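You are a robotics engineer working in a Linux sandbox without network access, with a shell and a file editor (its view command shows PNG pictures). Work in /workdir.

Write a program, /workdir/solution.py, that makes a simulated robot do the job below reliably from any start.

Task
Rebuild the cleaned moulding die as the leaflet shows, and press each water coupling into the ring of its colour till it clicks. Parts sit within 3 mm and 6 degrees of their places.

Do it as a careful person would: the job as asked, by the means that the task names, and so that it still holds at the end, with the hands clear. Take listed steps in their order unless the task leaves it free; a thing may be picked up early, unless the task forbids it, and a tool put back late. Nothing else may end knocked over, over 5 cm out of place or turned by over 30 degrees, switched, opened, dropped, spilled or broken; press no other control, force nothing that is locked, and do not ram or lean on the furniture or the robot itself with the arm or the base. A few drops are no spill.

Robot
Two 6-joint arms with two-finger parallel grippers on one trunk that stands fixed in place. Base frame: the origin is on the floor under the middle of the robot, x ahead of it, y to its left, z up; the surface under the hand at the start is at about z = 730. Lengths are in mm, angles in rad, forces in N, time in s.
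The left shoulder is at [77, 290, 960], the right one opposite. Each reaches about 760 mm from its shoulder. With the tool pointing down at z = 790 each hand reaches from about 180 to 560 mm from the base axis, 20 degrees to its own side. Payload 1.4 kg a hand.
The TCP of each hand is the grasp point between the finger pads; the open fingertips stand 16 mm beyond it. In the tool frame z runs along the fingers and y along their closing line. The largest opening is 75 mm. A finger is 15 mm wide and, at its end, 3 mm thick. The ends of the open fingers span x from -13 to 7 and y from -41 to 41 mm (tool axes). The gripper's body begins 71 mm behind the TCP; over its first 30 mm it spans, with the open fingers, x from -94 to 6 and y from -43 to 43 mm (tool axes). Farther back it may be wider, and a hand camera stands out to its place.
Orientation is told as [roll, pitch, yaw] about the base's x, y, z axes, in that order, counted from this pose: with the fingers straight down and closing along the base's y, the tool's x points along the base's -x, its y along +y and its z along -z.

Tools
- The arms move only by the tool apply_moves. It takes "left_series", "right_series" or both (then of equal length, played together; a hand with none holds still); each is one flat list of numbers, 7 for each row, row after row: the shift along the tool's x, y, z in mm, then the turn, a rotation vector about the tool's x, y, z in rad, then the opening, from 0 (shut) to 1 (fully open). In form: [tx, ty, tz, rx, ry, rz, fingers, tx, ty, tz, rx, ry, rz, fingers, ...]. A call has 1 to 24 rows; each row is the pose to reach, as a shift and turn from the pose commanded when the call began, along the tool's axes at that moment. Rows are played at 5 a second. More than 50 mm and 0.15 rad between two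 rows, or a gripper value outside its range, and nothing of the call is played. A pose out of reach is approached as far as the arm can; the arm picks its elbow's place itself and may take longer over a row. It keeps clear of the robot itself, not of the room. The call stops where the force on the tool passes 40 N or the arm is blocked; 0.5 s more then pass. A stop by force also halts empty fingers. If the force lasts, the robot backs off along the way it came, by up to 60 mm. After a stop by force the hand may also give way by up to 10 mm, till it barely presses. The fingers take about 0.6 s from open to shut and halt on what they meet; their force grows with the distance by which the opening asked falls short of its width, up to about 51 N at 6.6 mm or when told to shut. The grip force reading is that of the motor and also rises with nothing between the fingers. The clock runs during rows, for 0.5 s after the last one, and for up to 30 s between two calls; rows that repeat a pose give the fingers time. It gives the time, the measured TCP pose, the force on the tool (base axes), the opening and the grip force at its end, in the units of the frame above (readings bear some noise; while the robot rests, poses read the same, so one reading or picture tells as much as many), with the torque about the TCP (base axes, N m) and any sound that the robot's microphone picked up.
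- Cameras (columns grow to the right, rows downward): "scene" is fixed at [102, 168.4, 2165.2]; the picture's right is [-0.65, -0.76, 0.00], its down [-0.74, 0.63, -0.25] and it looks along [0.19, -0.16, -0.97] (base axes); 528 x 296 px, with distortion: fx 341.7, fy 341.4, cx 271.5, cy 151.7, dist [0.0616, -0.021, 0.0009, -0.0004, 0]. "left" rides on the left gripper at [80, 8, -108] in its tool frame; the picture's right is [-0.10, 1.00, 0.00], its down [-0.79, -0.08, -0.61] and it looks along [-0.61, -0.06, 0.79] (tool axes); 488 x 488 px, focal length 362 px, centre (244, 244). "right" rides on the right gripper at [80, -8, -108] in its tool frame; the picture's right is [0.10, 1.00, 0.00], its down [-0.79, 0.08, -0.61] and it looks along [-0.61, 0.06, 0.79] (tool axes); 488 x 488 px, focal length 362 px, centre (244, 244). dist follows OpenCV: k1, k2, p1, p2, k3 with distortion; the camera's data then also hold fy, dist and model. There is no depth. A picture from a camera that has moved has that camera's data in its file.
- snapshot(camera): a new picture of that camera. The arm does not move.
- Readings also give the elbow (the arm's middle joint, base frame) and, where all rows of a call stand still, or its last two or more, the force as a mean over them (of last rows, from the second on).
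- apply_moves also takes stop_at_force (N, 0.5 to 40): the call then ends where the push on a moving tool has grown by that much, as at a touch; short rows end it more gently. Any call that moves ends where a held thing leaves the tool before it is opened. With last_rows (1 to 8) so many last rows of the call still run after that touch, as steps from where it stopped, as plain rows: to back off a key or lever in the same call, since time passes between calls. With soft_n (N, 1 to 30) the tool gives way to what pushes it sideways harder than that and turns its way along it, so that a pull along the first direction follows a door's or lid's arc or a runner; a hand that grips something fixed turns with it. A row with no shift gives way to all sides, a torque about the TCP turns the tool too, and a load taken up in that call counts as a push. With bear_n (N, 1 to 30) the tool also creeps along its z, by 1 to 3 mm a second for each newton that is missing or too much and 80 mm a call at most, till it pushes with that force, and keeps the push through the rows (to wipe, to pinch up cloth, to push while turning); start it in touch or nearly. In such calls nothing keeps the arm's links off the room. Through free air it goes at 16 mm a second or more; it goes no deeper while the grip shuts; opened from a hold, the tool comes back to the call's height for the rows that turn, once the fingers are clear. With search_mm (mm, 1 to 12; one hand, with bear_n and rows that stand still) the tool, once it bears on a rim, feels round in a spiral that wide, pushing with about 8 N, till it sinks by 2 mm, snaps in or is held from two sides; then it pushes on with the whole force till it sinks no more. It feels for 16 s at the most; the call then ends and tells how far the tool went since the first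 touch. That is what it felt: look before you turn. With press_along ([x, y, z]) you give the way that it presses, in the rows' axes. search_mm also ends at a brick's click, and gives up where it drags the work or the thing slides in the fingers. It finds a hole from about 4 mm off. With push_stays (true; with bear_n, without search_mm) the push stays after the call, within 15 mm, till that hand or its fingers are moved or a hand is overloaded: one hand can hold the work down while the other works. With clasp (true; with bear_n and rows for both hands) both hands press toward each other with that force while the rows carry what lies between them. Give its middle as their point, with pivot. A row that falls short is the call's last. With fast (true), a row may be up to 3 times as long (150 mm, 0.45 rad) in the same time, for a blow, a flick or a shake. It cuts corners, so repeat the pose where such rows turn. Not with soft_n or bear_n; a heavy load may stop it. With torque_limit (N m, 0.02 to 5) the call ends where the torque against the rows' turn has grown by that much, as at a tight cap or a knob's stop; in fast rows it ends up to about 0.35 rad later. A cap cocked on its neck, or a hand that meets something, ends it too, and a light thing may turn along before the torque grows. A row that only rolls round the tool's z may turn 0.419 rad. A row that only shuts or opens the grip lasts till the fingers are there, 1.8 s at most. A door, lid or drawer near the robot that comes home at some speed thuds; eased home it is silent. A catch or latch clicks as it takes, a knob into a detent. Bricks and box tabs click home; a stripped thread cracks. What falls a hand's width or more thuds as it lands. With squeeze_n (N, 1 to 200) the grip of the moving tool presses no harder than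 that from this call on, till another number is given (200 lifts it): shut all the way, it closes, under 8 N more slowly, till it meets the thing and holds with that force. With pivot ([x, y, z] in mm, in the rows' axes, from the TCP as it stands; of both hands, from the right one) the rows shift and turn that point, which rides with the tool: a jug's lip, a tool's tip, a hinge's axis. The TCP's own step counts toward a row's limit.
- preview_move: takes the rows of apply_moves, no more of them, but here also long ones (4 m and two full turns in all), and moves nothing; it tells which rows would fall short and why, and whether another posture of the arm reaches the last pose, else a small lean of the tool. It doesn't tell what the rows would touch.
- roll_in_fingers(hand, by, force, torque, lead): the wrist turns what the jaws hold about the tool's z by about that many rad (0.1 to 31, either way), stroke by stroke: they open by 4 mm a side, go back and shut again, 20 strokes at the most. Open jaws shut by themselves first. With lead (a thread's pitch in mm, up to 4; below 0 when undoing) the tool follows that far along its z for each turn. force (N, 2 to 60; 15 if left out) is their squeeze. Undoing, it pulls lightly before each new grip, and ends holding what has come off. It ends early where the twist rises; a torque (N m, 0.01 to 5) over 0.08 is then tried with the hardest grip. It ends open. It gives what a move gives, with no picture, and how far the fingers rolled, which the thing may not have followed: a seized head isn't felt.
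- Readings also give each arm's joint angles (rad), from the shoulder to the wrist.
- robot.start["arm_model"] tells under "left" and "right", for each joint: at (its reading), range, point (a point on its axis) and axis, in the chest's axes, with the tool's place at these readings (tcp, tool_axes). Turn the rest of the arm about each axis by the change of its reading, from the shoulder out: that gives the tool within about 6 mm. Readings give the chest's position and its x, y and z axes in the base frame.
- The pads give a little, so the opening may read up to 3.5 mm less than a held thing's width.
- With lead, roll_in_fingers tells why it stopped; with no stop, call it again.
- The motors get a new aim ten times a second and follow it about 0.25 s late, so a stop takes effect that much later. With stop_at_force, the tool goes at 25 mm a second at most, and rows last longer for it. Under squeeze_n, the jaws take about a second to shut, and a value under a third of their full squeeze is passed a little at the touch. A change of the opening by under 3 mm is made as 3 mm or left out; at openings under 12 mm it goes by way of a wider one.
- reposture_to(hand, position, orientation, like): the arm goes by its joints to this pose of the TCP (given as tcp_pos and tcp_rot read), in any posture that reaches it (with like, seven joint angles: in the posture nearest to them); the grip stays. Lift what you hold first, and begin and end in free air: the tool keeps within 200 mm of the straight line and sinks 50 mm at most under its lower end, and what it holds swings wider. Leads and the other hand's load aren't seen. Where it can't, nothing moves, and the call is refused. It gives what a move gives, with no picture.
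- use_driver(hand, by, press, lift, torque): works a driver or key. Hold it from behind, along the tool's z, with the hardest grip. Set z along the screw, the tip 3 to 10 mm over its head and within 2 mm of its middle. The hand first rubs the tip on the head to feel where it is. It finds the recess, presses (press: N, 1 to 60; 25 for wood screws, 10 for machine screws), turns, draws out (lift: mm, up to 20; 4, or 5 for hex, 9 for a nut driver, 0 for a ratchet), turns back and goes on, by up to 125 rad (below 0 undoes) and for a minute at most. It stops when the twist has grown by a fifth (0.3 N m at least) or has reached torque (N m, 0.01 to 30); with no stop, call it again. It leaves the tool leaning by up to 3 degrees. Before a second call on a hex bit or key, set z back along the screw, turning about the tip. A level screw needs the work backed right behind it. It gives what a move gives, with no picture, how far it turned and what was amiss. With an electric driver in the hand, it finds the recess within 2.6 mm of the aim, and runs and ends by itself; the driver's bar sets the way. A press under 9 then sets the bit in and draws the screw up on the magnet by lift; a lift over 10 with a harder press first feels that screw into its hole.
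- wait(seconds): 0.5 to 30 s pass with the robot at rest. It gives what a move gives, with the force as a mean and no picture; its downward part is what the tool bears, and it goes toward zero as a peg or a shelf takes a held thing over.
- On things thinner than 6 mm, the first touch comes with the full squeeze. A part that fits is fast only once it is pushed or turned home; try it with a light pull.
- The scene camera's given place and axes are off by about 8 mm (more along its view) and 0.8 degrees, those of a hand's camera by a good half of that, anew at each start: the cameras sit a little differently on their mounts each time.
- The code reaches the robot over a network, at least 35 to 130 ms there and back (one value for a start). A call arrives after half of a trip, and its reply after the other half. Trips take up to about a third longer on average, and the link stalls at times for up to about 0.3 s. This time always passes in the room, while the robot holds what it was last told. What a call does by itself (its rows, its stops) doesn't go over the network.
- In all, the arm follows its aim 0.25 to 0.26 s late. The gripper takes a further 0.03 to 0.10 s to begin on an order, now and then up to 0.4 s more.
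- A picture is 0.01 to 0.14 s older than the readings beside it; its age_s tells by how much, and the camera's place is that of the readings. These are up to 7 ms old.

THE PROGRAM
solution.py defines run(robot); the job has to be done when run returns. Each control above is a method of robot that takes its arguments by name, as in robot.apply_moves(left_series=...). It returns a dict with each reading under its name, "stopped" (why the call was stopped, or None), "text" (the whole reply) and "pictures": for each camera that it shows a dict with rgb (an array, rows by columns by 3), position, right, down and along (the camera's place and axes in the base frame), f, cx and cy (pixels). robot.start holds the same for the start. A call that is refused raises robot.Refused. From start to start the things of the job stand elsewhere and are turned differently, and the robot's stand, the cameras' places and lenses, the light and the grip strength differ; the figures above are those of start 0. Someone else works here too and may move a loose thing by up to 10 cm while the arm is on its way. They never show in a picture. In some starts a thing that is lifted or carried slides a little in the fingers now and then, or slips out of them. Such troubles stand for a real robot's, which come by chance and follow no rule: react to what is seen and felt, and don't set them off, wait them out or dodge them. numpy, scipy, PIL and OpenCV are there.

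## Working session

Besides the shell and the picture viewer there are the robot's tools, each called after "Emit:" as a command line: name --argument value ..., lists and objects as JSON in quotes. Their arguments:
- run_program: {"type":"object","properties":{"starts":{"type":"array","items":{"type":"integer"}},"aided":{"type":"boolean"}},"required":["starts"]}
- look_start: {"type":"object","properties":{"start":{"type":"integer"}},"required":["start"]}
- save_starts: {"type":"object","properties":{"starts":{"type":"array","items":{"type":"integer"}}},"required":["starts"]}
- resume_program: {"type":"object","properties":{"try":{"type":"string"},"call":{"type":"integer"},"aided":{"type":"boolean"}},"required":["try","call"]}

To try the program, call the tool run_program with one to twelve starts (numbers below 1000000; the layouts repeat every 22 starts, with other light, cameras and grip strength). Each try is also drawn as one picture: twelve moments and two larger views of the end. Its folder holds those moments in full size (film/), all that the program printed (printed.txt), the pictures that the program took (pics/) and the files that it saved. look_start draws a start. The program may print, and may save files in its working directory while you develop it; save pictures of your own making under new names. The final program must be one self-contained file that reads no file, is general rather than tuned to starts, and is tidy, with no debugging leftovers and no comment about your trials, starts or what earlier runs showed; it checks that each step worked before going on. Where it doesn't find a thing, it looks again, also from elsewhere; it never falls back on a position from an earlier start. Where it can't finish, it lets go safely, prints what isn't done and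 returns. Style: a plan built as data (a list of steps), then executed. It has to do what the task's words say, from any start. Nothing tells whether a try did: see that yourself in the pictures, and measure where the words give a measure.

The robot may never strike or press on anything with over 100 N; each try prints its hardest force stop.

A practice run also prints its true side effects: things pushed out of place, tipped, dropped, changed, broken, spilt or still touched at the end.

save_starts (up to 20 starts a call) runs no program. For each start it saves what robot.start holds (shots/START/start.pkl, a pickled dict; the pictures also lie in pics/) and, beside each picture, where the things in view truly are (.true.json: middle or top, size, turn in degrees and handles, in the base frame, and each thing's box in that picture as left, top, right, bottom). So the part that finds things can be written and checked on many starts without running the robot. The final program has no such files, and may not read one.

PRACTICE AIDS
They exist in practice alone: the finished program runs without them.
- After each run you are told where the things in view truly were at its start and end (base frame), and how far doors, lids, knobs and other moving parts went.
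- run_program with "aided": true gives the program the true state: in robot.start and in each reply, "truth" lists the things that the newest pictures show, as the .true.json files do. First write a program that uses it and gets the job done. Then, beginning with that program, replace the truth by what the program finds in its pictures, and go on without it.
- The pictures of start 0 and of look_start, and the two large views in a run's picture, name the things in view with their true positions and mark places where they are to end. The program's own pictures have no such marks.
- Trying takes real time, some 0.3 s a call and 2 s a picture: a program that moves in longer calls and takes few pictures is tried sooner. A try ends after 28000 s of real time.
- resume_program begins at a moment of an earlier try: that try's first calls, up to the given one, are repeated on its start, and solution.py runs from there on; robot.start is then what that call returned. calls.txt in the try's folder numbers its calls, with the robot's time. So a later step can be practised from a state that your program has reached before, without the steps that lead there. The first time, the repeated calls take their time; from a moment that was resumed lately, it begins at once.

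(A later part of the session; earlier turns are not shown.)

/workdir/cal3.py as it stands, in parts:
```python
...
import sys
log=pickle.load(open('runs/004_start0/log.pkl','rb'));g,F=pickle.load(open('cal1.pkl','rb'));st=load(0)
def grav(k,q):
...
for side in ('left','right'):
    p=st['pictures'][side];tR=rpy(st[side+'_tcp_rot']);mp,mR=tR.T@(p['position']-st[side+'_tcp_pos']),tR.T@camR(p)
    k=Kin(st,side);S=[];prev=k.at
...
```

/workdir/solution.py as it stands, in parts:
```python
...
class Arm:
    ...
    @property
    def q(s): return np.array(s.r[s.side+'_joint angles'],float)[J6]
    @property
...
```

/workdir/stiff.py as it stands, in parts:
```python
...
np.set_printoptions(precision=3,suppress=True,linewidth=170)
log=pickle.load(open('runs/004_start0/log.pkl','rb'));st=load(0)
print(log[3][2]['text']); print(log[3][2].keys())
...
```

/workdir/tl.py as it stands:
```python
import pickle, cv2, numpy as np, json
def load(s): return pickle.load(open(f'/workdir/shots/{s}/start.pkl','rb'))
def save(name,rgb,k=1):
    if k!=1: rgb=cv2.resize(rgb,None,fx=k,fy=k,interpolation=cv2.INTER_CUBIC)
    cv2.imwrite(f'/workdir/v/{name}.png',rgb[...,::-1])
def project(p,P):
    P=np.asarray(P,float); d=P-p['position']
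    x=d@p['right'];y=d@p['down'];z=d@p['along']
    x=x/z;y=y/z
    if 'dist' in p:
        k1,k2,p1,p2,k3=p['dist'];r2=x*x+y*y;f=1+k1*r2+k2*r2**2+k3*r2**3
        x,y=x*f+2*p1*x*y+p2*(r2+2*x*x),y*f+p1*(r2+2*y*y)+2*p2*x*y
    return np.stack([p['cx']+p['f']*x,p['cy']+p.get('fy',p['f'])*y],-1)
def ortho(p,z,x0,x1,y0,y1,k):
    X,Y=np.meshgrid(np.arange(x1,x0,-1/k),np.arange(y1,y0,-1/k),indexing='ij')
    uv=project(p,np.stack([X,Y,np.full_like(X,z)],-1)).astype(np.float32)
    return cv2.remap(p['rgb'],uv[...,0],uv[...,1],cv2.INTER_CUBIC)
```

```bash
cd /workdir; mkdir -p src
cat > src/a_geom.py <<'E'
import cv2
import numpy as np
from scipy.optimize import least_squares
from scipy.spatial.transform import Rotation

# ----------------------------------------------------------------- geometry

EX, EY, EZ = np.eye(3)
DOWN = np.diag([-1.0, 1.0, -1.0])


def unit(v):
    v = np.asarray(v, float)
    return v / np.maximum(np.linalg.norm(v, axis=-1, keepdims=True), 1e-12)


def norm(v):
    return float(np.linalg.norm(v))


def cross(a, b):
    a, b = np.asarray(a), np.asarray(b)
    return a[..., [1, 2, 0]] * b[..., [2, 0, 1]] - a[..., [2, 0, 1]] * b[..., [1, 2, 0]]


def turn(w):
    """Rotation matrix of a rotation vector."""
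    return cv2.Rodrigues(np.asarray(w, float))[0]


def turn_of(R):
    """Rotation vector of a rotation matrix."""
    v = np.array([R[2, 1] - R[1, 2], R[0, 2] - R[2, 0], R[1, 0] - R[0, 1]]) / 2
    s, c = norm(v), (np.trace(R) - 1) / 2
    if c < -0.9:
        return Rotation.from_matrix(R).as_rotvec()
    return v * (np.arctan2(s, c) / s if s > 1e-9 else 1.0)


def frame(R=np.eye(3), p=(0, 0, 0)):
    T = np.eye(4)
    T[:3, :3], T[:3, 3] = R, p
    return T


def inv(T):
    return frame(T[:3, :3].T, -T[:3, :3].T @ T[:3, 3])


def apply(T, points):
    return np.asarray(points, float) @ T[:3, :3].T + T[:3, 3]


def nudged(T, x):
    """T shifted by x[:3] and turned by x[3:] about its own origin, both in outer axes."""
    return frame(turn(x[3:6]) @ T[:3, :3], T[:3, 3] + x[:3])


def shifted(T, d):
    return frame(T[:3, :3], T[:3, 3] + d)


def difference(A, B):
    """The nudge that takes B to A."""
    return np.r_[A[:3, 3] - B[:3, 3], turn_of(A[:3, :3] @ B[:3, :3].T)]


def nearest_rotation(M):
    u, _, v = np.linalg.svd(M)
    return u @ v


def tool_axes(heading, lean=0.0, roll=0.0):
    """Fingers down, the camera looking along heading; lean swings the fingertips forward."""
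    return turn(EZ * heading) @ turn(-EY * lean) @ turn(EX * roll) @ DOWN


def wrap(angle, period=2 * np.pi):
    return (angle + period / 2) % period - period / 2

E
cat > src/b_arm.py <<'E'

# ---------------------------------------------------------------------- arm

JOINTS = [0, 1, 3, 4, 5, 6]
OPENING = 75.0


class Chain:
    """An arm as its motors read it."""

    def __init__(self, start, side):
        model = start["arm_model"][side]
        chest = frame(nearest_rotation(np.array(start["chest axes"], float).T), start["chest position"])
        self.at = np.array(model["at"])[JOINTS]
        self.low, self.high = np.array(model["range"])[JOINTS].T
        self.points = apply(chest, np.array(model["point"])[JOINTS])
        self.axes = unit(np.array(model["axis"])[JOINTS]) @ chest[:3, :3].T
        self.tool = chest @ frame(nearest_rotation(np.array(model["tool_axes"]).T), model["tcp"])

    def links(self, q):
        """The tool's frame, and a point and a direction for each joint's axis."""
        R, t = np.eye(3), np.zeros(3)
        points, axes = np.empty((6, 3)), np.empty((6, 3))
        for i in range(6):
            points[i], axes[i] = R @ self.points[i] + t, R @ self.axes[i]
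            R = R @ turn(self.axes[i] * (q[i] - self.at[i]))
            t = points[i] - R @ self.points[i]
        return frame(R, t) @ self.tool, points, axes

    def forward(self, q):
        return self.links(q)[0]

    def jacobian(self, q):
        T, points, axes = self.links(q)
        return np.vstack([cross(axes, T[:3, 3] - points).T, axes.T])

    def inverse(self, T, q):
        q = np.array(q, float)
        weight = np.array([1, 1, 1, 200, 200, 200.0])
        for _ in range(40):
            now, points, axes = self.links(q)
            error = difference(T, now) * weight
            if norm(error) < 0.01:
                return q
            J = np.vstack([cross(axes, now[:3, 3] - points).T, 200 * axes.T])
            step = np.linalg.solve(J.T @ J + 10 * np.eye(6), J.T @ error)
            q += step * min(1.0, 0.4 / np.abs(step).max())
        return None

    def weight_torques(self, q):
        """Rough gravity torques (N m); they bend the joints beyond what the motors read."""
        T, points, axes = self.links(q)
        masses = np.array([0, 1.5, 1.0, 0.5, 0.4, 0.7]) * 9.81e-3
        middles = np.vstack([(points[:-1] + points[1:]) / 2, apply(T, [-35, 0, -100])])
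        moments = np.cumsum((masses[:, None] * middles)[::-1], 0)[::-1]
        loads = np.cumsum(masses[::-1])[::-1]
        return (cross(moments - loads[:, None] * points, -EZ) * axes).sum(1)


class Calibration:
    """Where the camera truly is for given joint readings, learnt from pictures of the die.

    Unknowns: joint offsets, the place of the arm's foot, the camera's mount, sag and play.
    """

    SPREAD = np.r_[0.02, 0.03, 0.03, 0.12, 0.06, 0.06, [25.0] * 3, [0.03] * 3,
                   [7.0] * 3, [0.008] * 3, 1e-4, 0.002, 0.003, 0.01, 0.01, 1e-4, [0.0012] * 6]

    def __init__(self, chain, mount):
        self.chain, self.mount = chain, mount
        self.x = np.zeros(len(self.SPREAD))
        self.samples = []

    def foot(self, x):
        middle = frame(p=self.chain.points[0])
        return nudged(middle, x[6:12]) @ inv(middle)

    def bend(self, x, torques, trend):
        return x[:6] + x[18:24] * torques + x[24:30] * trend

    def camera(self, q, trend=0.0, x=None, torques=None):
        x = self.x if x is None else x
        torques = self.chain.weight_torques(q) if torques is None else torques
        return self.foot(x) @ self.chain.forward(q + self.bend(x, torques, trend)) @ nudged(self.mount, x[12:18])

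    def joints(self, camera, seed):
        """The readings at which the camera stands at this frame, or None."""
        flange = inv(self.foot(self.x)) @ camera @ inv(nudged(self.mount, self.x[12:18]))
        q = self.chain.inverse(flange, seed + self.x[:6])
        if q is None:
            return None
        return q - self.bend(self.x, self.chain.weight_torques(q - self.x[:6]), 0.0)

    def learn(self, q, trend, camera, spread):
        """Adds a measured camera frame with the covariance of its nudge."""
        lever = frame(p=camera[:3, 3] + 150 * camera[:3, 2])[:3, 3] - camera[:3, 3]
        slack = np.eye(6)
        slack[:3, 3:] = -np.cross(np.eye(3), lever).T
        noise = spread + slack @ np.diag([0.4] * 3 + [0.0015] * 3) ** 2 @ slack.T
        whiten = np.linalg.inv(np.linalg.cholesky(noise))
        self.samples.append((q, trend, self.chain.weight_torques(q), camera, whiten))

        def misfit(z):
            x = z * self.SPREAD
            rows = [w @ difference(self.camera(a, t, x, g), c) for a, t, g, c, w in self.samples]
            return np.concatenate([np.concatenate(rows) / (1 + (np.concatenate(rows) / 3) ** 2) ** 0.25, z])

        self.x = least_squares(misfit, self.x / self.SPREAD, max_nfev=12).x * self.SPREAD

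E
cat > src/x_exp.py <<'E'
import pickle, time
np.set_printoptions(precision=3,suppress=True,linewidth=170)
class View:
    def __init__(s,pic,T):
        s.rgb=pic['rgb'];s.T=T;s.f=pic['f'];s.c=np.array([pic['cx'],pic['cy']])
def pic_frame(p): return frame(nearest_rotation(np.c_[p['right'],p['down'],p['along']]),p['position'])
class Arm:
    def __init__(s,robot,side):
        s.robot=robot;s.side=side;s.r=robot.start;s.chain=Chain(robot.start,side)
        s.mount=inv(s.read)@pic_frame(robot.start['pictures'][side]);s.cal=Calibration(s.chain,s.mount)
        s.eye=s.mount.copy();s.cmd=s.read;s.qc=s.q;s.g=1.;s.trend=np.zeros(6)
    @property
    def read(s): return frame(Rotation.from_euler('xyz',s.r[s.side+'_tcp_rot']).as_matrix()@DOWN,s.r[s.side+'_tcp_pos'])
    @property
    def q(s): return np.array(s.r[s.side+'_joint angles'],float)[JOINTS]
    @property
    def force(s): return np.array(s.r[s.side+'_wrist_force'],float)
    @property
    def torque(s): return np.array(s.r[s.side+'_ft_torque'],float)
    @property
    def gap(s): return s.r[s.side+'_finger_gap']
    @property
    def tool(s): return s.cal.camera(s.q,s.trend)@inv(s.eye)
    def play(s,qs,g=None,**kw):
        g=s.g if g is None else g
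        while len(qs):
            part,qs=qs[:24],qs[24:];q0=s.q
            rel=[inv(s.cmd)@s.chain.forward(q) for q in part]
            s.r=s.robot.apply_moves(**{s.side+'_series':[float(x) for T in rel for x in [*T[:3,3],*turn_of(T[:3,:3]),g]]},**kw)
            s.qc=part[-1];s.cmd=s.chain.forward(s.qc);s.g=g;s.trend=np.clip(s.trend+(s.q-q0)/0.002,-1,1)
            if 'out of reach' in s.r['text']: print('REACH',[l for l in s.r['text'].split('\n') if 'reach' in l])
            if s.r['stopped']: print('STOP',s.r['stopped']);break
        return s.r
    def jgo(s,q1,g=None,hold=2,**kw):
        q0=s.qc
        for n in range(1,200):
            Q=[q0+(q1-q0)*i/n for i in range(n+1)];P=[s.chain.forward(q) for q in Q]
            if np.abs(q1-q0).max()/n<0.13 and all(norm(d[:3])<45 and norm(d[3:])<0.14 for d in map(difference,P,P[1:])):break
        return s.play(Q[1:]+[q1]*hold,g,**kw)
    def solve(s,T,seed=None):
        q=s.cal.joints(T@s.eye,s.qc if seed is None else seed)
        return q if q is not None and (q>s.chain.low+.03).all() and (q<s.chain.high-.03).all() else None
    def go(s,T,g=None,**kw):
        q=s.solve(T)
        if q is None: print('no ik',s.side,T[:3,3]);return None
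        return s.jgo(q,g,**kw)
    def snap(s):
        r=s.robot.snapshot(camera=s.side);p=r['pictures'][s.side]
        q=s.chain.inverse(pic_frame(p)@inv(s.mount),s.q)
        v=View(p,s.cal.camera(q,s.trend));v.q=q;v.trend=s.trend;v.side=s.side;v.truth=r.get('truth');v.gap=s.gap;return v
    def aim(s,target,dist,heading,lean,roll=0,v=-0.25):
        R=tool_axes(heading,lean,roll);d=s.eye[:3,:3]@unit([0,v,1])
        return frame(R,np.array(target)-R@(d*dist+s.eye[:3,3]))
E
python3 - <<'E'
# offline: calibration for start 0 from the logged die fits
exec(open('/workdir/src/a_geom.py').read());exec(open('/workdir/src/b_arm.py').read());exec(open('/workdir/src/x_exp.py').read())
import tl
class Rb: start=tl.load(0)
log=pickle.load(open('runs/004_start0/log.pkl','rb'));g,F=pickle.load(open('cal1.pkl','rb'))
out={}
for side in ('left','right'):
    a=Arm(Rb,side);prev=a.q;t=time.time()
    for i,l in enumerate(log):
        if l[1]!=side: continue
        q0=np.array(l[2][side+'_joint angles'])[JOINTS];tr=np.sign(q0-prev);prev=q0;f=dict(F).get(i)
        if f is None or i in(22,27,28,30): continue
        q=a.chain.inverse(pic_frame(l[3]['pictures'][side])@inv(a.mount),q0);C=frame(f[0][1],f[0][0]+[428,-30,773])
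        print(i,difference(a.cal.camera(q,tr),C)*[1,1,1,200,200,200]) if i%2==0 else 0
        a.cal.learn(q,tr,C,np.eye(6)*1e-9)
    print(time.time()-t,a.cal.x.round(4).tolist());out[side]=a.cal.x.round(5).tolist()
open('cal0.txt','w').write('CAL0='+repr(out)+'\n')
E
```

```text
0 [-11.952  -2.199   4.765 -12.179  -1.363   9.539]
2 [ 2.089  2.867  2.513 -0.33  -0.066  0.699]
4 [ 1.035  1.851  0.448 -0.99  -0.47   0.233]
6 [-0.252 -0.284  0.27  -0.197 -0.038  0.291]
8 [-0.064 -0.109  0.094 -0.397  0.526 -0.544]
10 [ 0.3    0.074 -0.098 -0.188  0.162 -0.477]
12 [-0.344  0.294 -0.369 -0.27  -0.185 -0.119]
14 [-0.073 -0.905 -0.321  0.295 -0.198  0.348]
16 [-0.17  -0.516 -0.379  0.049 -0.209  0.033]
18 [0.209 0.043 0.203 0.197 0.144 0.033]
20 [ 0.117  0.416 -0.282 -0.229 -0.142 -0.108]
5.984521865844727 [0.0005, 0.007, -0.0051, 0.0271, 0.007, -0.0498, 7.0073, -1.2766, -1.049, 0.0025, -0.0143, -0.001, -6.5195, -3.7917, 7.5673, -0.0055, -0.0036, 0.0014, -0.0, 0.0004, 0.0011, 0.0066, 0.0092, -0.0, -0.0017, -0.0006, 0.0001, 0.0001, -0.001, -0.0011]
34 [ 0.311 -0.673 -0.769  1.479 -0.533  0.103]
38 [ 0.433  0.014  0.673 -1.109 -1.036  0.521]
42 [-1.169 -0.344  1.77  -0.278  1.654 -0.333]
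1.8241102695465088 [-0.002, 0.0096, 0.0071, 0.1693, -0.0394, -0.0321, 38.6812, -5.0202, -3.48, -0.0007, 0.0009, -0.0045, 1.9517, 5.1798, 3.8725, -0.0014, 0.0054, -0.0014, 0.0, 0.0005, -0.0008, -0.0071, 0.0225, -0.0, -0.0028, -0.0012, -0.0002, -0.0013, -0.0017, -0.0003]
```

```bash
cd /workdir; cat src/a_geom.py src/b_arm.py src/x_exp.py cal0.txt > solution.py; cat >> solution.py <<'E'
def run(robot):
    t0=time.time()
    L=Arm(robot,'left');R=Arm(robot,'right');views=[];ex=[]
    for a in (L,R): a.cal.x=np.array(CAL0[a.side])
    def shot(a,T,tag):
        if T is None or a.go(T,hold=3): v=a.snap();v.tag=tag;v.tools=[L.tool,R.tool];views.append(v.__dict__)
    f=np.array([.988,-.156,0]);l=np.array([.156,.988,0]);B=np.array([660,-17,730.])
    sheet=lambda u,v:B+u*l+v*(.45*f+.89*EZ)
    L.go(frame(tool_axes(0),[330,330,930]))
    R.go(frame(tool_axes(0,.5),[450,-200,930]))
    for u,v in ((-100,215),(-150,130),(-100,50)): shot(R,R.aim(sheet(u,v),210,0,0.6),'leaf')
    R.go(frame(tool_axes(0,.2),[450,-250,900]))
    for p,h,e in (([463,-251,746],0,-.1),([463,-251,746],1.2,.3),([507,-189,774],0.6,.3),([507,-189,774],-.3,.5),([323,-245,754],0,.3),([323,-350,754],-.5,.1),([453,-435,746],-0.7,.1)):
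        shot(R,R.aim(p,215 if p[2]>770 else 195,h,e,v=-.2),'part')
    R.go(frame(tool_axes(0),[300,-400,930]))
    for p,h,e in (([446,126,754],-.3,.4),([446,126,754],0.3,.2),([522,190,761],-.5,.4),([486,362,761],0,.45),([328,180,753],0,-.2),([387,381,753],0,-.1)):
        shot(L,L.aim(p,195,h,e,v=-.2),'part')
    L.go(frame(tool_axes(0,.5),[450,150,930]))
    shot(L,L.aim(sheet(100,50),210,-.3,0.6),'leaf')
    L.go(frame(tool_axes(-1.4,.6),[380,200,930]))
    for h,e,g in ((0,0,1),(0,0,0),(1.57,0,1),(-.9,0,1),(0,1.0,.5)):
        R.go(frame(tool_axes(h,e),[380+100*e,-130,860]),g)
        shot(L,L.aim([380+60*e,-130,910],330,-1.5,.75),'grip')
        if g==0: shot(L,L.aim([380,-130,880],230,-1.5,.75),'grip')
    R.go(frame(tool_axes(0),[300,-400,930]),1)
    print('t',time.time()-t0,L.r['time'])
    # hysteresis
    L.go(frame(tool_axes(-.5,.1),[380,20,850]),0,hold=4);q0=L.qc.copy()
    for d in [4,8,12,16,20,24,28,32,28,24,20,16,12,8,4,0,-4,-8,-12,12,-12]:
        L.play([q0+d/1000]);print(d,(L.q-q0)*1000,L.force)
    print('t',time.time()-t0,L.r['time'])
    # press
    T=frame(tool_axes(-.5,.1),[380,30,800]);L.go(T)
    for z in (792,788,784,780,770,760,750,740,730,760,780,800):
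        T[2,3]=z;L.go(T,hold=2);J=L.chain.jacobian(L.q);J[:3]/=1000
        print(z,L.tool[:3,3],L.force,(L.qc-L.q)*1000,J.T@np.r_[L.force,L.torque])
        if L.r['stopped']:break
    L.go(shifted(T,[0,0,80]))
    print('t',time.time()-t0,L.r['time'])
    pickle.dump(views,open('views.pkl','wb'))
E
```

```text
(no output)
```

Emit:
run_program --starts '[0]'

```text
start 0: the program ran to its end; ended at 117 s after 92 calls; force stops 0; side effects: none; picture: runs/005_start0/film.png
truly, at the start (base frame, mm): copper insert middle [328.0, 180.0, 753.0], turned -90.0 degrees; short core pin middle [446.0, 126.0, 754.0], turned 155.0 degrees; tall core pin middle [486.0, 362.0, 761.0], turned 138.0 degrees; steel insert middle [387.0, 381.0, 753.0], turned 103.0 degrees; tall core pin middle [523.0, 176.0, 761.0], turned -25.0 degrees; brass insert middle [541.0, 267.0, 753.0], turned 38.0 degrees; tall core pin middle [522.0, 208.0, 761.0], turned 151.0 degrees; thick guide pillar middle [507.0, -189.0, 774.0], turned -173.0 degrees; guide pillar middle [546.0, -145.0, 774.0], turned -105.0 degrees; guide pillar middle [576.0, -227.0, 766.0], turned -102.0 degrees; guide pillar middle [550.0, -429.0, 774.0], turned 8.0 degrees; lock block middle [323.0, -320.0, 753.0], turned -90.0 degrees; lock block middle [323.0, -380.0, 753.0], turned -90.0 degrees; sprue bush middle [323.0, -245.0, 754.0], turned -90.0 degrees; blue water coupling middle [576.0, -279.0, 739.0], turned -47.0 degrees; red water coupling middle [532.0, -275.0, 747.0], turned 126.0 degrees
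truly, at the end (base frame, mm): steel insert middle [387.0, 381.0, 753.0], turned 103.0 degrees; brass insert middle [541.0, 267.0, 753.0], turned 38.0 degrees; thick guide pillar middle [507.0, -189.0, 774.0], turned -173.0 degrees; guide pillar middle [546.0, -145.0, 774.0], turned -105.0 degrees; guide pillar middle [576.0, -227.0, 766.0], turned -102.0 degrees; guide pillar middle [550.0, -429.0, 774.0], turned 8.0 degrees; lock block middle [323.0, -320.0, 753.0], turned -90.0 degrees; lock block middle [323.0, -380.0, 753.0], turned -90.0 degrees; sprue bush middle [323.0, -245.0, 754.0], turned -90.0 degrees; blue water coupling middle [576.0, -279.0, 739.0], turned -41.0 degrees; red water coupling middle [532.0, -276.0, 747.0], turned 126.0 degrees; red water coupling middle [453.0, -435.0, 746.0], turned -35.0 degrees; blue water coupling middle [463.0, -251.0, 746.0], turned -7.0 degrees; die plate middle [428.0, -30.0, 755.0], turned -90.0 degrees; mould kit board middle [398.0, -30.0, 744.0], turned -90.0 degrees; die leaflet middle [755.0, -32.0, 863.0], turned -99.0 degrees
728 11.749 34.224 28.609 26.391 20.502] [-1.1  0.5  0.1]
20 [17.728 10.749 27.224 24.609 23.391 18.502] [ 0.6 -0.8  0.1]
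16 [12.728 10.749 27.224 17.609 18.391 15.502] [ 0.1  0.1 -0.5]
12 [ 8.728 10.749 18.224 17.609 13.391  9.502] [ 0.3 -0.9 -0.6]
8 [ 5.728  8.749 15.224 10.609  9.391  8.502] [ 1.1 -0.9 -0.7]
4 [-0.272  8.749  4.224  9.609  6.391  6.502] [ 1.6 -1.7  0.2]
0 [-1.272  6.749  4.224  7.609  4.391 -4.498] [-0.4  0.7  0.9]
-4 [-5.272  4.749 -2.776  9.609  0.391 -5.498] [-1.1  0.9 -0.2]
-8 [-12.272  -2.251  -0.776   0.609  -2.609  -7.498] [-0.4  0.4 -0.1]
-12 [-17.272  -5.251  -2.776  -4.391  -7.609 -18.498] [ 0.1 -0.2  0.1]
12 [ 5.728 -3.251  6.224 17.609  9.391  6.502] [0.2 0.3 0. ]
-12 [-14.272  -5.251  -9.776   2.609  -7.609 -16.498] [-1.1  0.5 -0.8]
t 71.04109525680542 99.4
792 [382.01   29.656 801.433] [-0.4  0.6  0.1] [ 5.136 22.776  0.562 -8.546  1.219  3.422] [-0.091  0.066  0.221  0.171  0.084 -0.013]
788 [382.386  29.401 797.802] [ 0.  -0.6  0.1] [ 5.238 24.827 -1.348 -5.662  1.228  3.524] [ 0.189 -0.062 -0.119 -0.056 -0.081  0.025]
784 [382.122  29.528 793.52 ] [-0.3 -0.2  0.5] [ 3.339 23.037  0.486 -8.681  1.237  3.625] [ 0.154 -0.185 -0.076  0.025 -0.086  0.008]
780 [382.298  29.451 788.767] [-0.3  0.3 -0.6] [ 3.441 21.404  0.065 -6.602  1.246  3.727] [-0.013  0.342  0.317  0.134  0.01  -0.006]
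770 [382.168  29.639 783.028] [ 0.3 -0.6  6. ] [  3.696  33.495  -2.596 -12.966   1.268   3.981] [ 0.107 -2.439 -1.479 -0.071 -0.074  0.023]
760 [381.947  29.828 782.413] [-0.6 -0.4  9. ] [  3.951  52.523   5.164 -40.688   1.29    4.235] [ 0.318 -3.444 -1.783  0.193 -0.199  0.011]
750 [382.067  29.742 781.608] [-0.2  0.6 12.4] [  4.206  71.455  12.359 -66.747   1.312   4.489] [-0.114 -4.703 -2.363  0.326 -0.063 -0.021]
740 [382.443  29.415 781.592] [-2.5  1.2 17.4] [  4.461  93.258  17.998 -92.118   1.334   3.743] [ 0.28  -6.244 -2.586  0.955 -0.274  0.048]
730 [381.997  29.796 780.362] [-2.1  2.4 20.8] [   4.717  113.9     20.086 -116.778    1.356    3.998] [-0.216 -7.469 -3.104  1.126 -0.162  0.015]
760 [381.828  30.082 781.926] [ 0.3 -0.8  8. ] [  5.951  52.515   5.182 -40.7     1.29    4.235] [ 0.171 -3.247 -1.949 -0.083 -0.136  0.037]
780 [381.938  29.972 783.354] [-0.3 -0.3  0.1] [  5.441  16.402 -12.93   14.394   1.246   3.727] [ 0.155 -0.005  0.021  0.038 -0.052  0.035]
800 [373.652  36.974 793.588] [-0.8  0.5 -0.8] [  5.932   0.16  -29.391   4.973   3.202   5.219] [ 0.037  0.483  0.527  0.242 -0.006  0.014]
t 86.73692774772644 116.6
```

```bash
cd /workdir; head -12 runs/005_start0/printed.txt | cut -c1-200; python3 -c "
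from tl import *
V=pickle.load(open('runs/005_start0/views.pkl','rb'));print([(i,v['tag']) for i,v in enumerate(V)])
ims=[cv2.resize(v['rgb'][::-1,::-1][160:],None,fx=1.6,fy=1.6,interpolation=cv2.INTER_CUBIC) for v in V if v['tag']=='leaf']
ims+=[ims[0]*0]*4
save('o',np.vstack([np.hstack(ims[i:i+2]) for i in (0,2)]))
"
```

```text
no ik right [ 689.464 -129.71   989.419]
REACH ['left hand out of reach, approached as far as the arm can: row 3 (row 3: the arm would meet the other arm; short by 4.0 mm and 0.0 rad)']
REACH ['right hand out of reach, approached as far as the arm can: row 1 (row 1: the arm would meet the other arm; short by 3.0 mm and 0.122 rad)']
REACH ['right hand out of reach, approached as far as the arm can: row 12 (row 12: joint 6 at its end (1 is at the shoulder); short by 0.0 mm and 0.122 rad)']
REACH ["right hand out of reach, approached as far as the arm can: row 12 (row 12: the arm would meet the robot's body; short by 24.0 mm and 0.07 rad)"]
t 58.831326723098755 76.2
4 [ -5.272 -16.251   3.224   7.609  -4.609  -5.498] [-0.7 -0.2  0. ]
8 [ -1.272 -12.251   6.224  10.609  -0.609  -4.498] [0.3 0.  0.5]
12 [  3.728 -10.251  11.224  14.609   4.391   2.502] [0.1 0.  0.2]
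16 [ 6.728 -7.251 18.224 16.609  9.391  4.502] [-1.1  1.1  1.1]
20 [10.728 -3.251 25.224 16.609 13.391  6.502] [0.2 1.  0.5]
24 [13.728 -0.251 32.224 19.609 16.391 13.502] [-0.7  1.6 -0.3]
[(0, 'leaf'), (1, 'leaf'), (2, 'part'), (3, 'part'), (4, 'part'), (5, 'part'), (6, 'part'), (7, 'part'), (8, 'part'), (9, 'part'), (10, 'part'), (11, 'part'), (12, 'part'), (13, 'part'), (14, 'part'), (15, 'leaf'), (16, 'grip'), (17, 'grip'), (18, 'grip'), (19, 'grip'), (20, 'grip'), (21, 'grip')]
```

View /workdir/v/o.png

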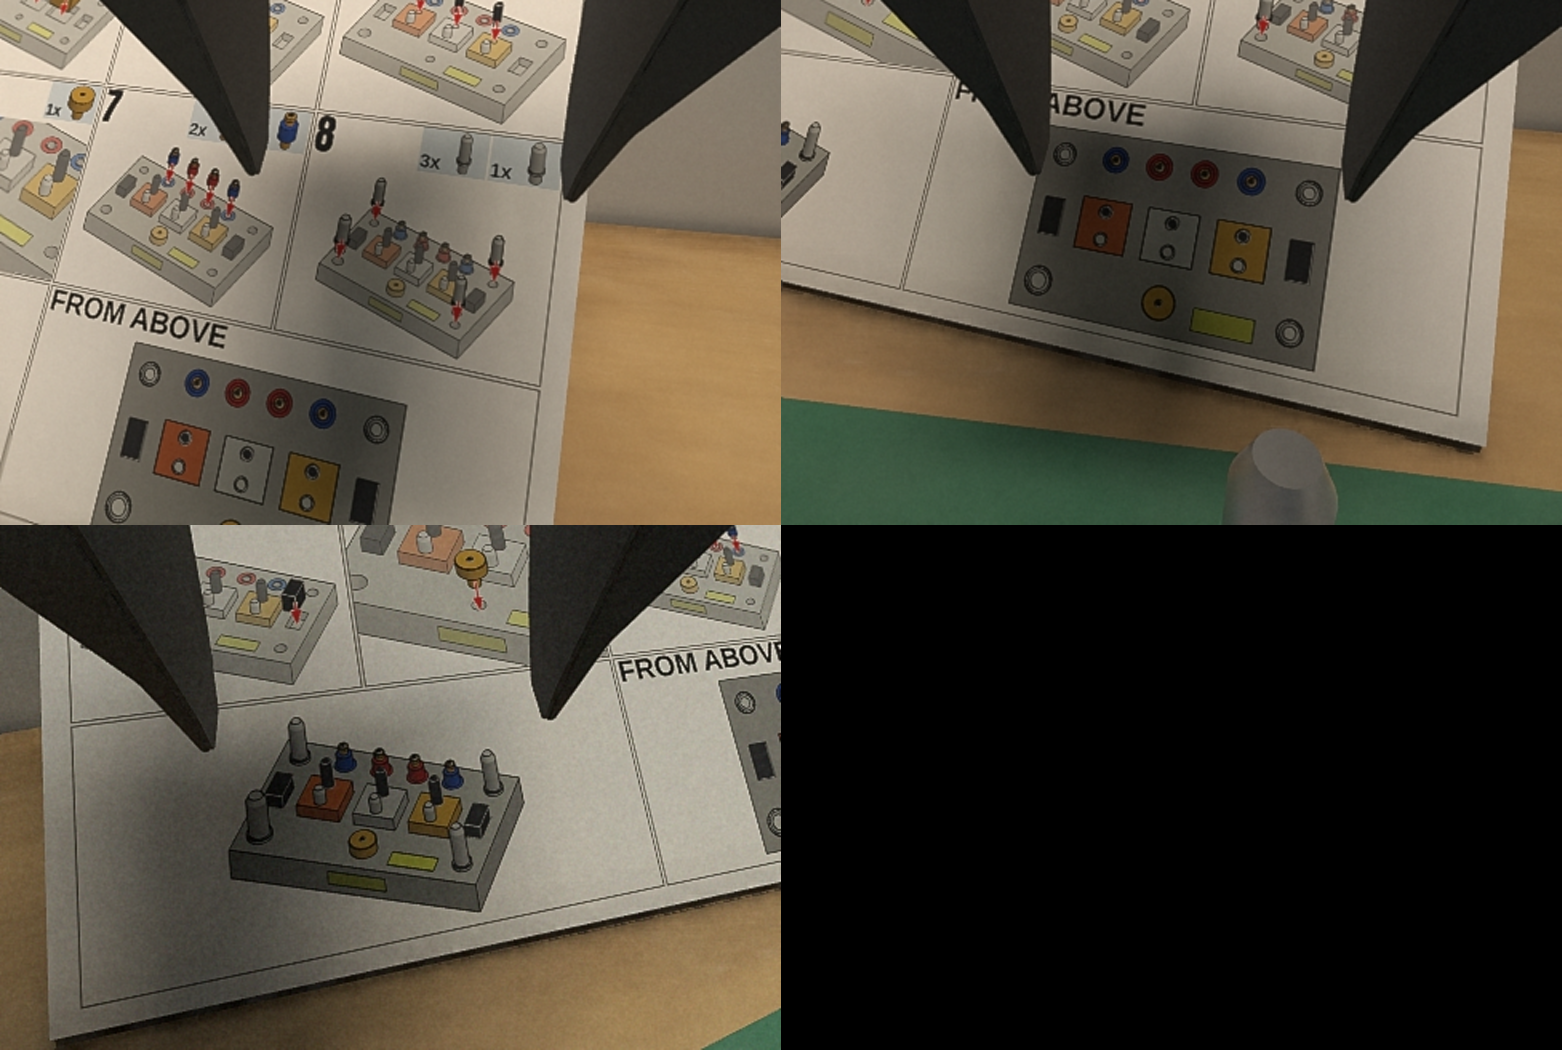

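```bash
cd /workdir; python3 -c "
from tl import *
V=pickle.load(open('runs/005_start0/views.pkl','rb'))
ims=[cv2.resize(v['rgb'][::-1,::-1][215:425,139:349],None,fx=1.8,fy=1.8,interpolation=cv2.INTER_CUBIC) for v in V[3:15]]
save('o',np.vstack([np.hstack(ims[i:i+4]) for i in (0,4,8)]))
ims=[(255*(v['rgb'][::-1,::-1]/255.)**.6).astype(np.uint8) for v in V[16:22]]
save('o2',np.vstack([np.hstack(ims[i:i+3]) for i in (0,3)]))
"
```

```text
(no output)
```

View /workdir/v/o.png

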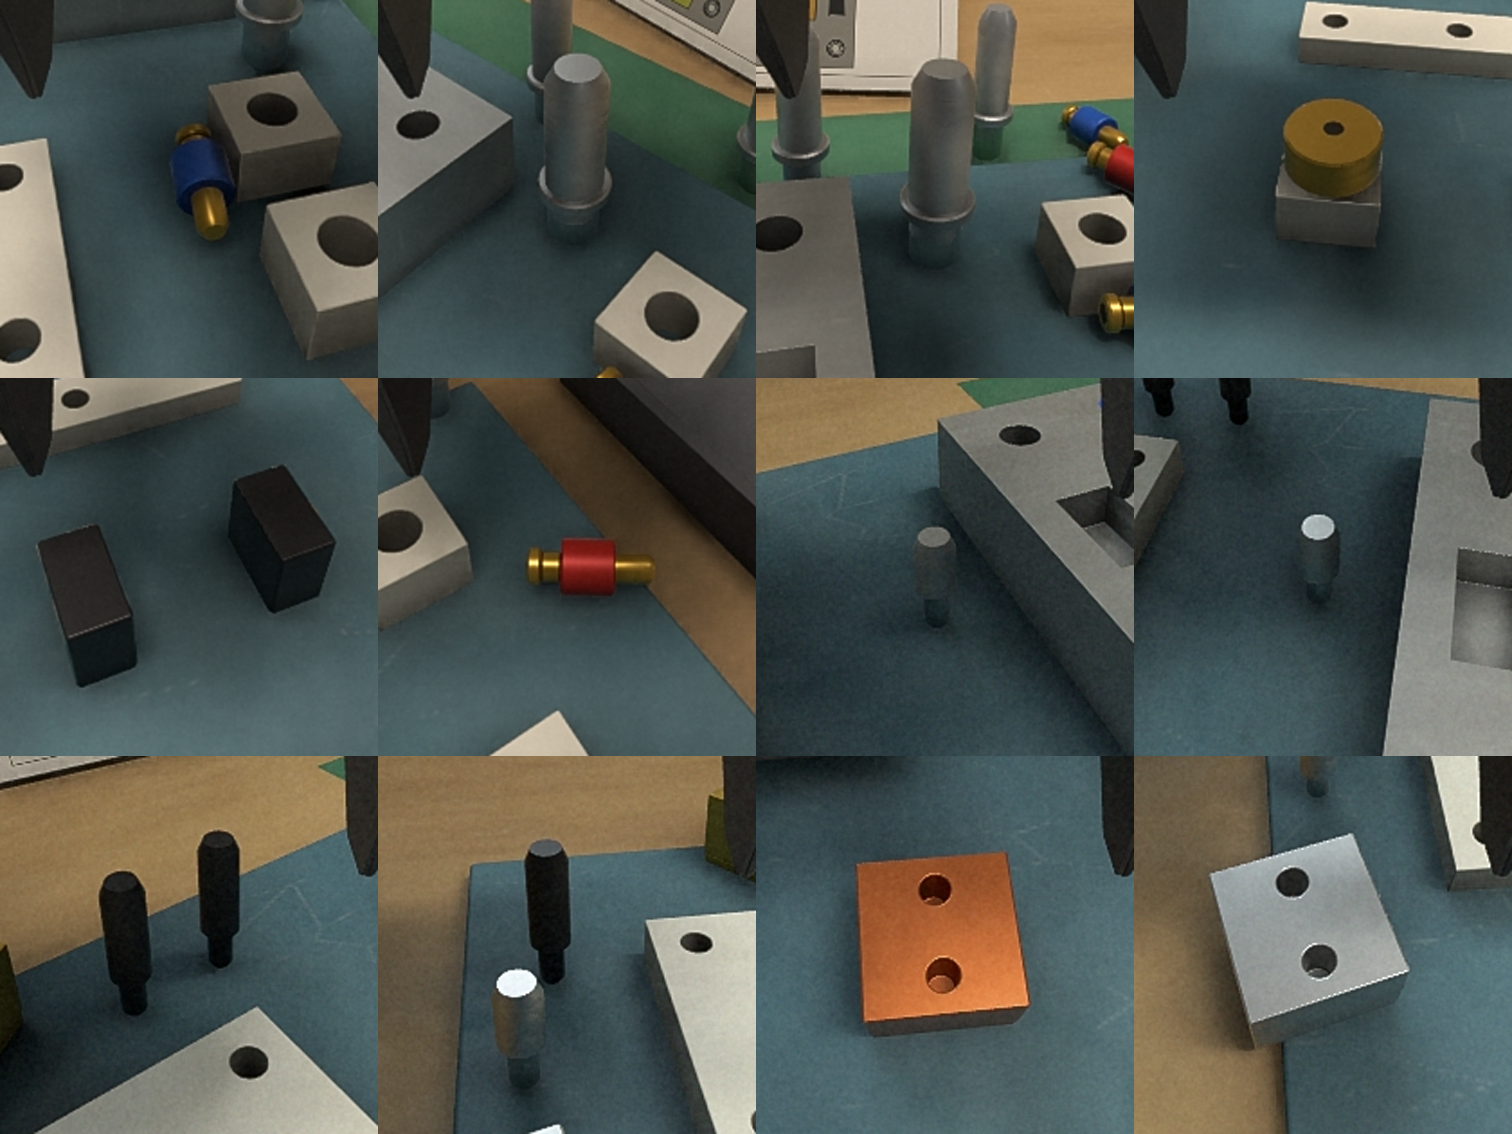

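View /workdir/v/o2.png

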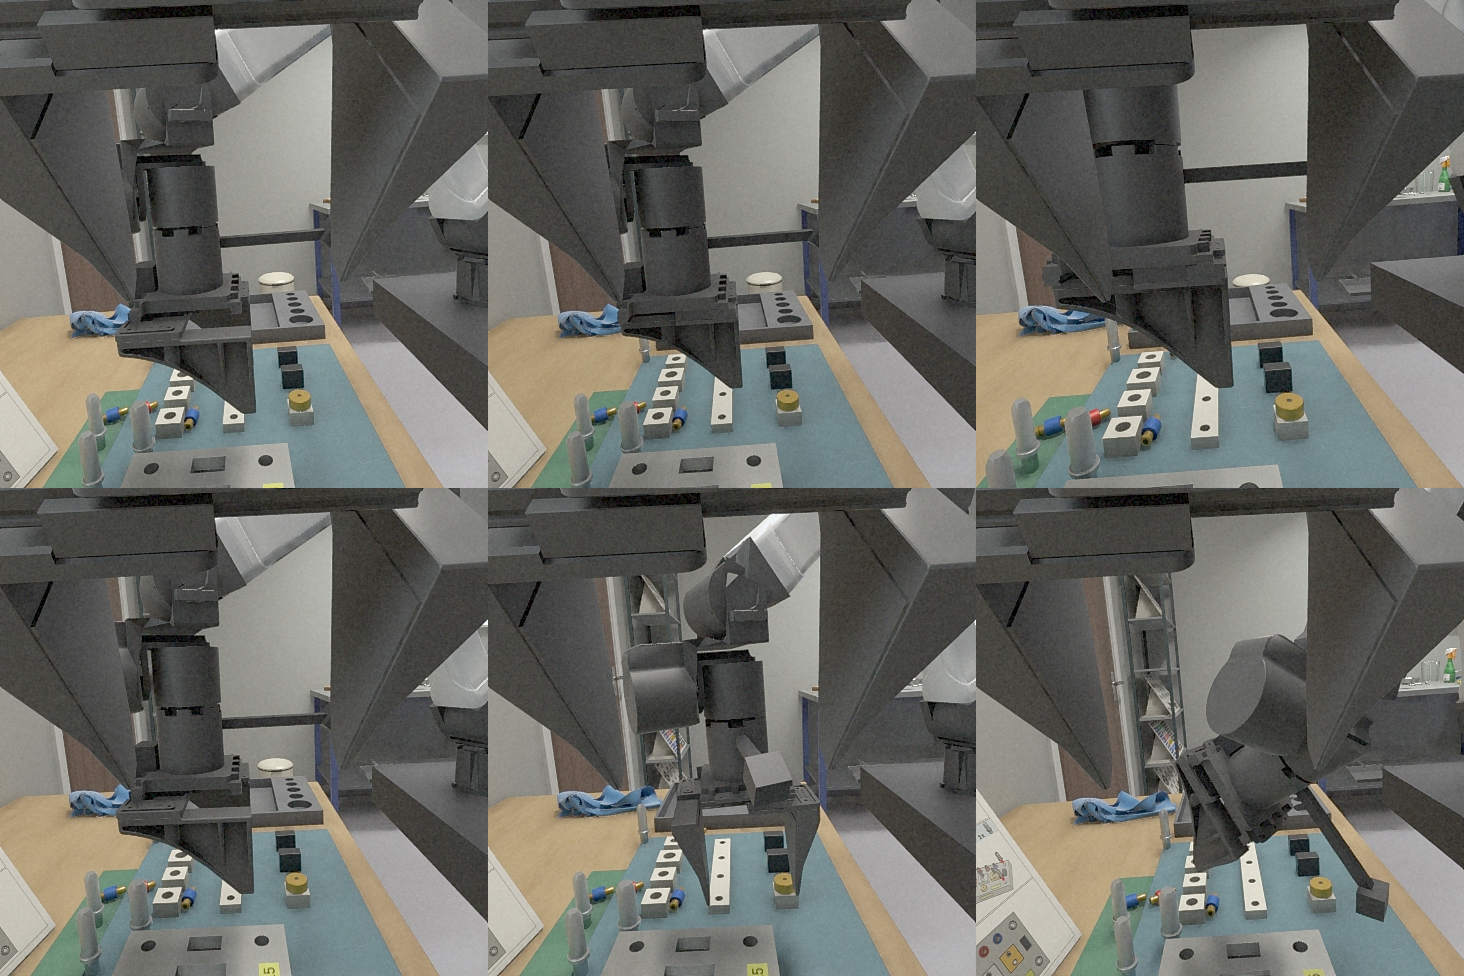

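```bash
cd /workdir
cat > dv.py <<'E'
exec(open('/workdir/src/a_geom.py').read());exec(open('/workdir/src/b_arm.py').read())
import pickle,tl
from tl import save
np.set_printoptions(precision=3,suppress=True,linewidth=170)
def proj(T,P,f=361.6): d=apply(inv(T),P);return 244+f*d[...,:2]/d[...,2:]
def plane(rgb,T,o,u,v,ur,vr,k,grid=10,gam=1):
    U,V=np.meshgrid(np.arange(ur[0],ur[1],1/k),np.arange(vr[0],vr[1],1/k))
    uv=proj(T,np.asarray(o)+U[...,None]*u+V[...,None]*v).astype(np.float32)
    im=cv2.remap(rgb,uv[...,0],uv[...,1],cv2.INTER_CUBIC);im=(255*(im/255.)**gam).astype(np.uint8)
    if grid:
      for a in range(int(np.ceil(ur[0]/grid))*grid,int(ur[1]),grid):
        for b in range(int(np.ceil(vr[0]/grid))*grid,int(vr[1]),grid):
            cv2.circle(im,(int(round((a-ur[0])*k)),int(round((b-vr[0])*k))),1,(255,0,0) if a==0 or b==0 else (255,255,0),-1)
    return im
E
python3 - <<'E'
exec(open('dv.py').read());exec(open('cal0.txt').read());exec(open('src/x_exp.py').read())
V=pickle.load(open('runs/005_start0/views.pkl','rb'))
class Rb: start=tl.load(0)
R=Arm(Rb,'right');eye=nudged(R.mount,np.array(CAL0['right'][12:18]))
ims=[]
for i,y,ur in ((18,3,(-110,40)),(16,40,(-110,100))):
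    v=V[i];T=v['tools'][1]@R.mount@inv(eye)
    ims.append(plane(v['rgb'],v['T'],apply(T,[0,y,0]),T[:3,0],T[:3,2],ur,(-150,30),3.2,gam=.6))
v=V[20];T=v['tools'][1]@R.mount@inv(eye)
ims.append(plane(v['rgb'],v['T'],apply(T,[5,0,0]),T[:3,1],T[:3,2],(-70,70),(-150,30),3.2,gam=.6))
save('o',np.hstack(ims))
E
```

```text
(no output)
```

View /workdir/v/o.png

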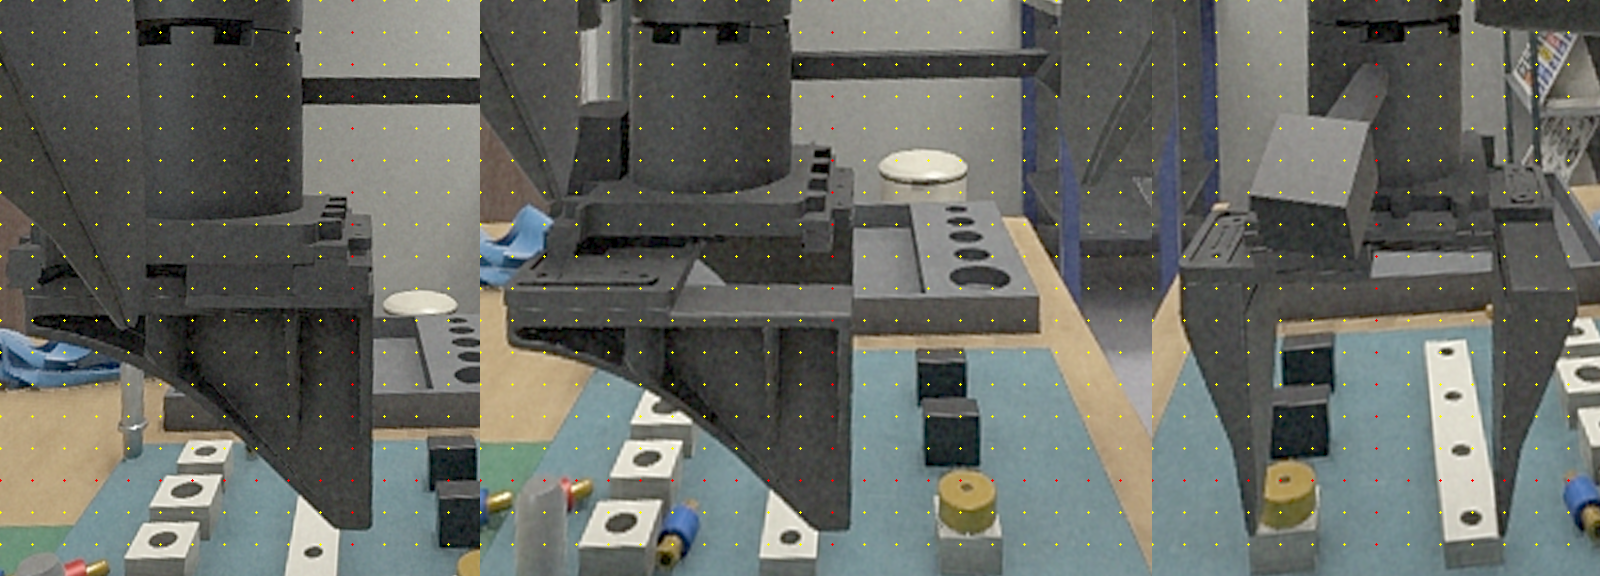

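```bash
cd /workdir; python3 - <<'E'
exec(open('dv.py').read());exec(open('cal0.txt').read());exec(open('src/x_exp.py').read())
log=pickle.load(open('runs/004_start0/log.pkl','rb'))
class Rb: start=tl.load(0)
rows=[]
for side in ('left','right'):
    a=Arm(Rb,side);eye=nudged(a.mount,np.array(CAL0[side][12:18]));print(eye)
    im=np.percentile([l[3]['pictures'][side]['rgb'] for l in log if l[1]==side],75,axis=0).astype(np.uint8)
    r=[]
    for s in (1,-1):
        r.append(plane(im,eye,[0,37.5*s,0],EX,EZ,(-60,15),(-55,25),5,gam=.6))
        r.append(plane(im,eye,[6,0,0],EY*s,EZ,(25,70),(-55,25),5,gam=.6))
    r.append(cv2.resize((255*(im/255.)**.6).astype(np.uint8),(400,400)))
    rows.append(np.hstack(r))
save('o',np.vstack(rows))
E
```

```text
[[ -0.099  -0.785  -0.612  72.598]
 [  0.995  -0.081  -0.057   3.87 ]
 [ -0.005  -0.614   0.789 -99.723]
 [  0.      0.      0.      1.   ]]
[[   0.1     -0.791   -0.604   82.536]
 [   0.995    0.078    0.062   -4.158]
 [  -0.001   -0.607    0.795 -103.781]
 [   0.       0.       0.       1.   ]]
```

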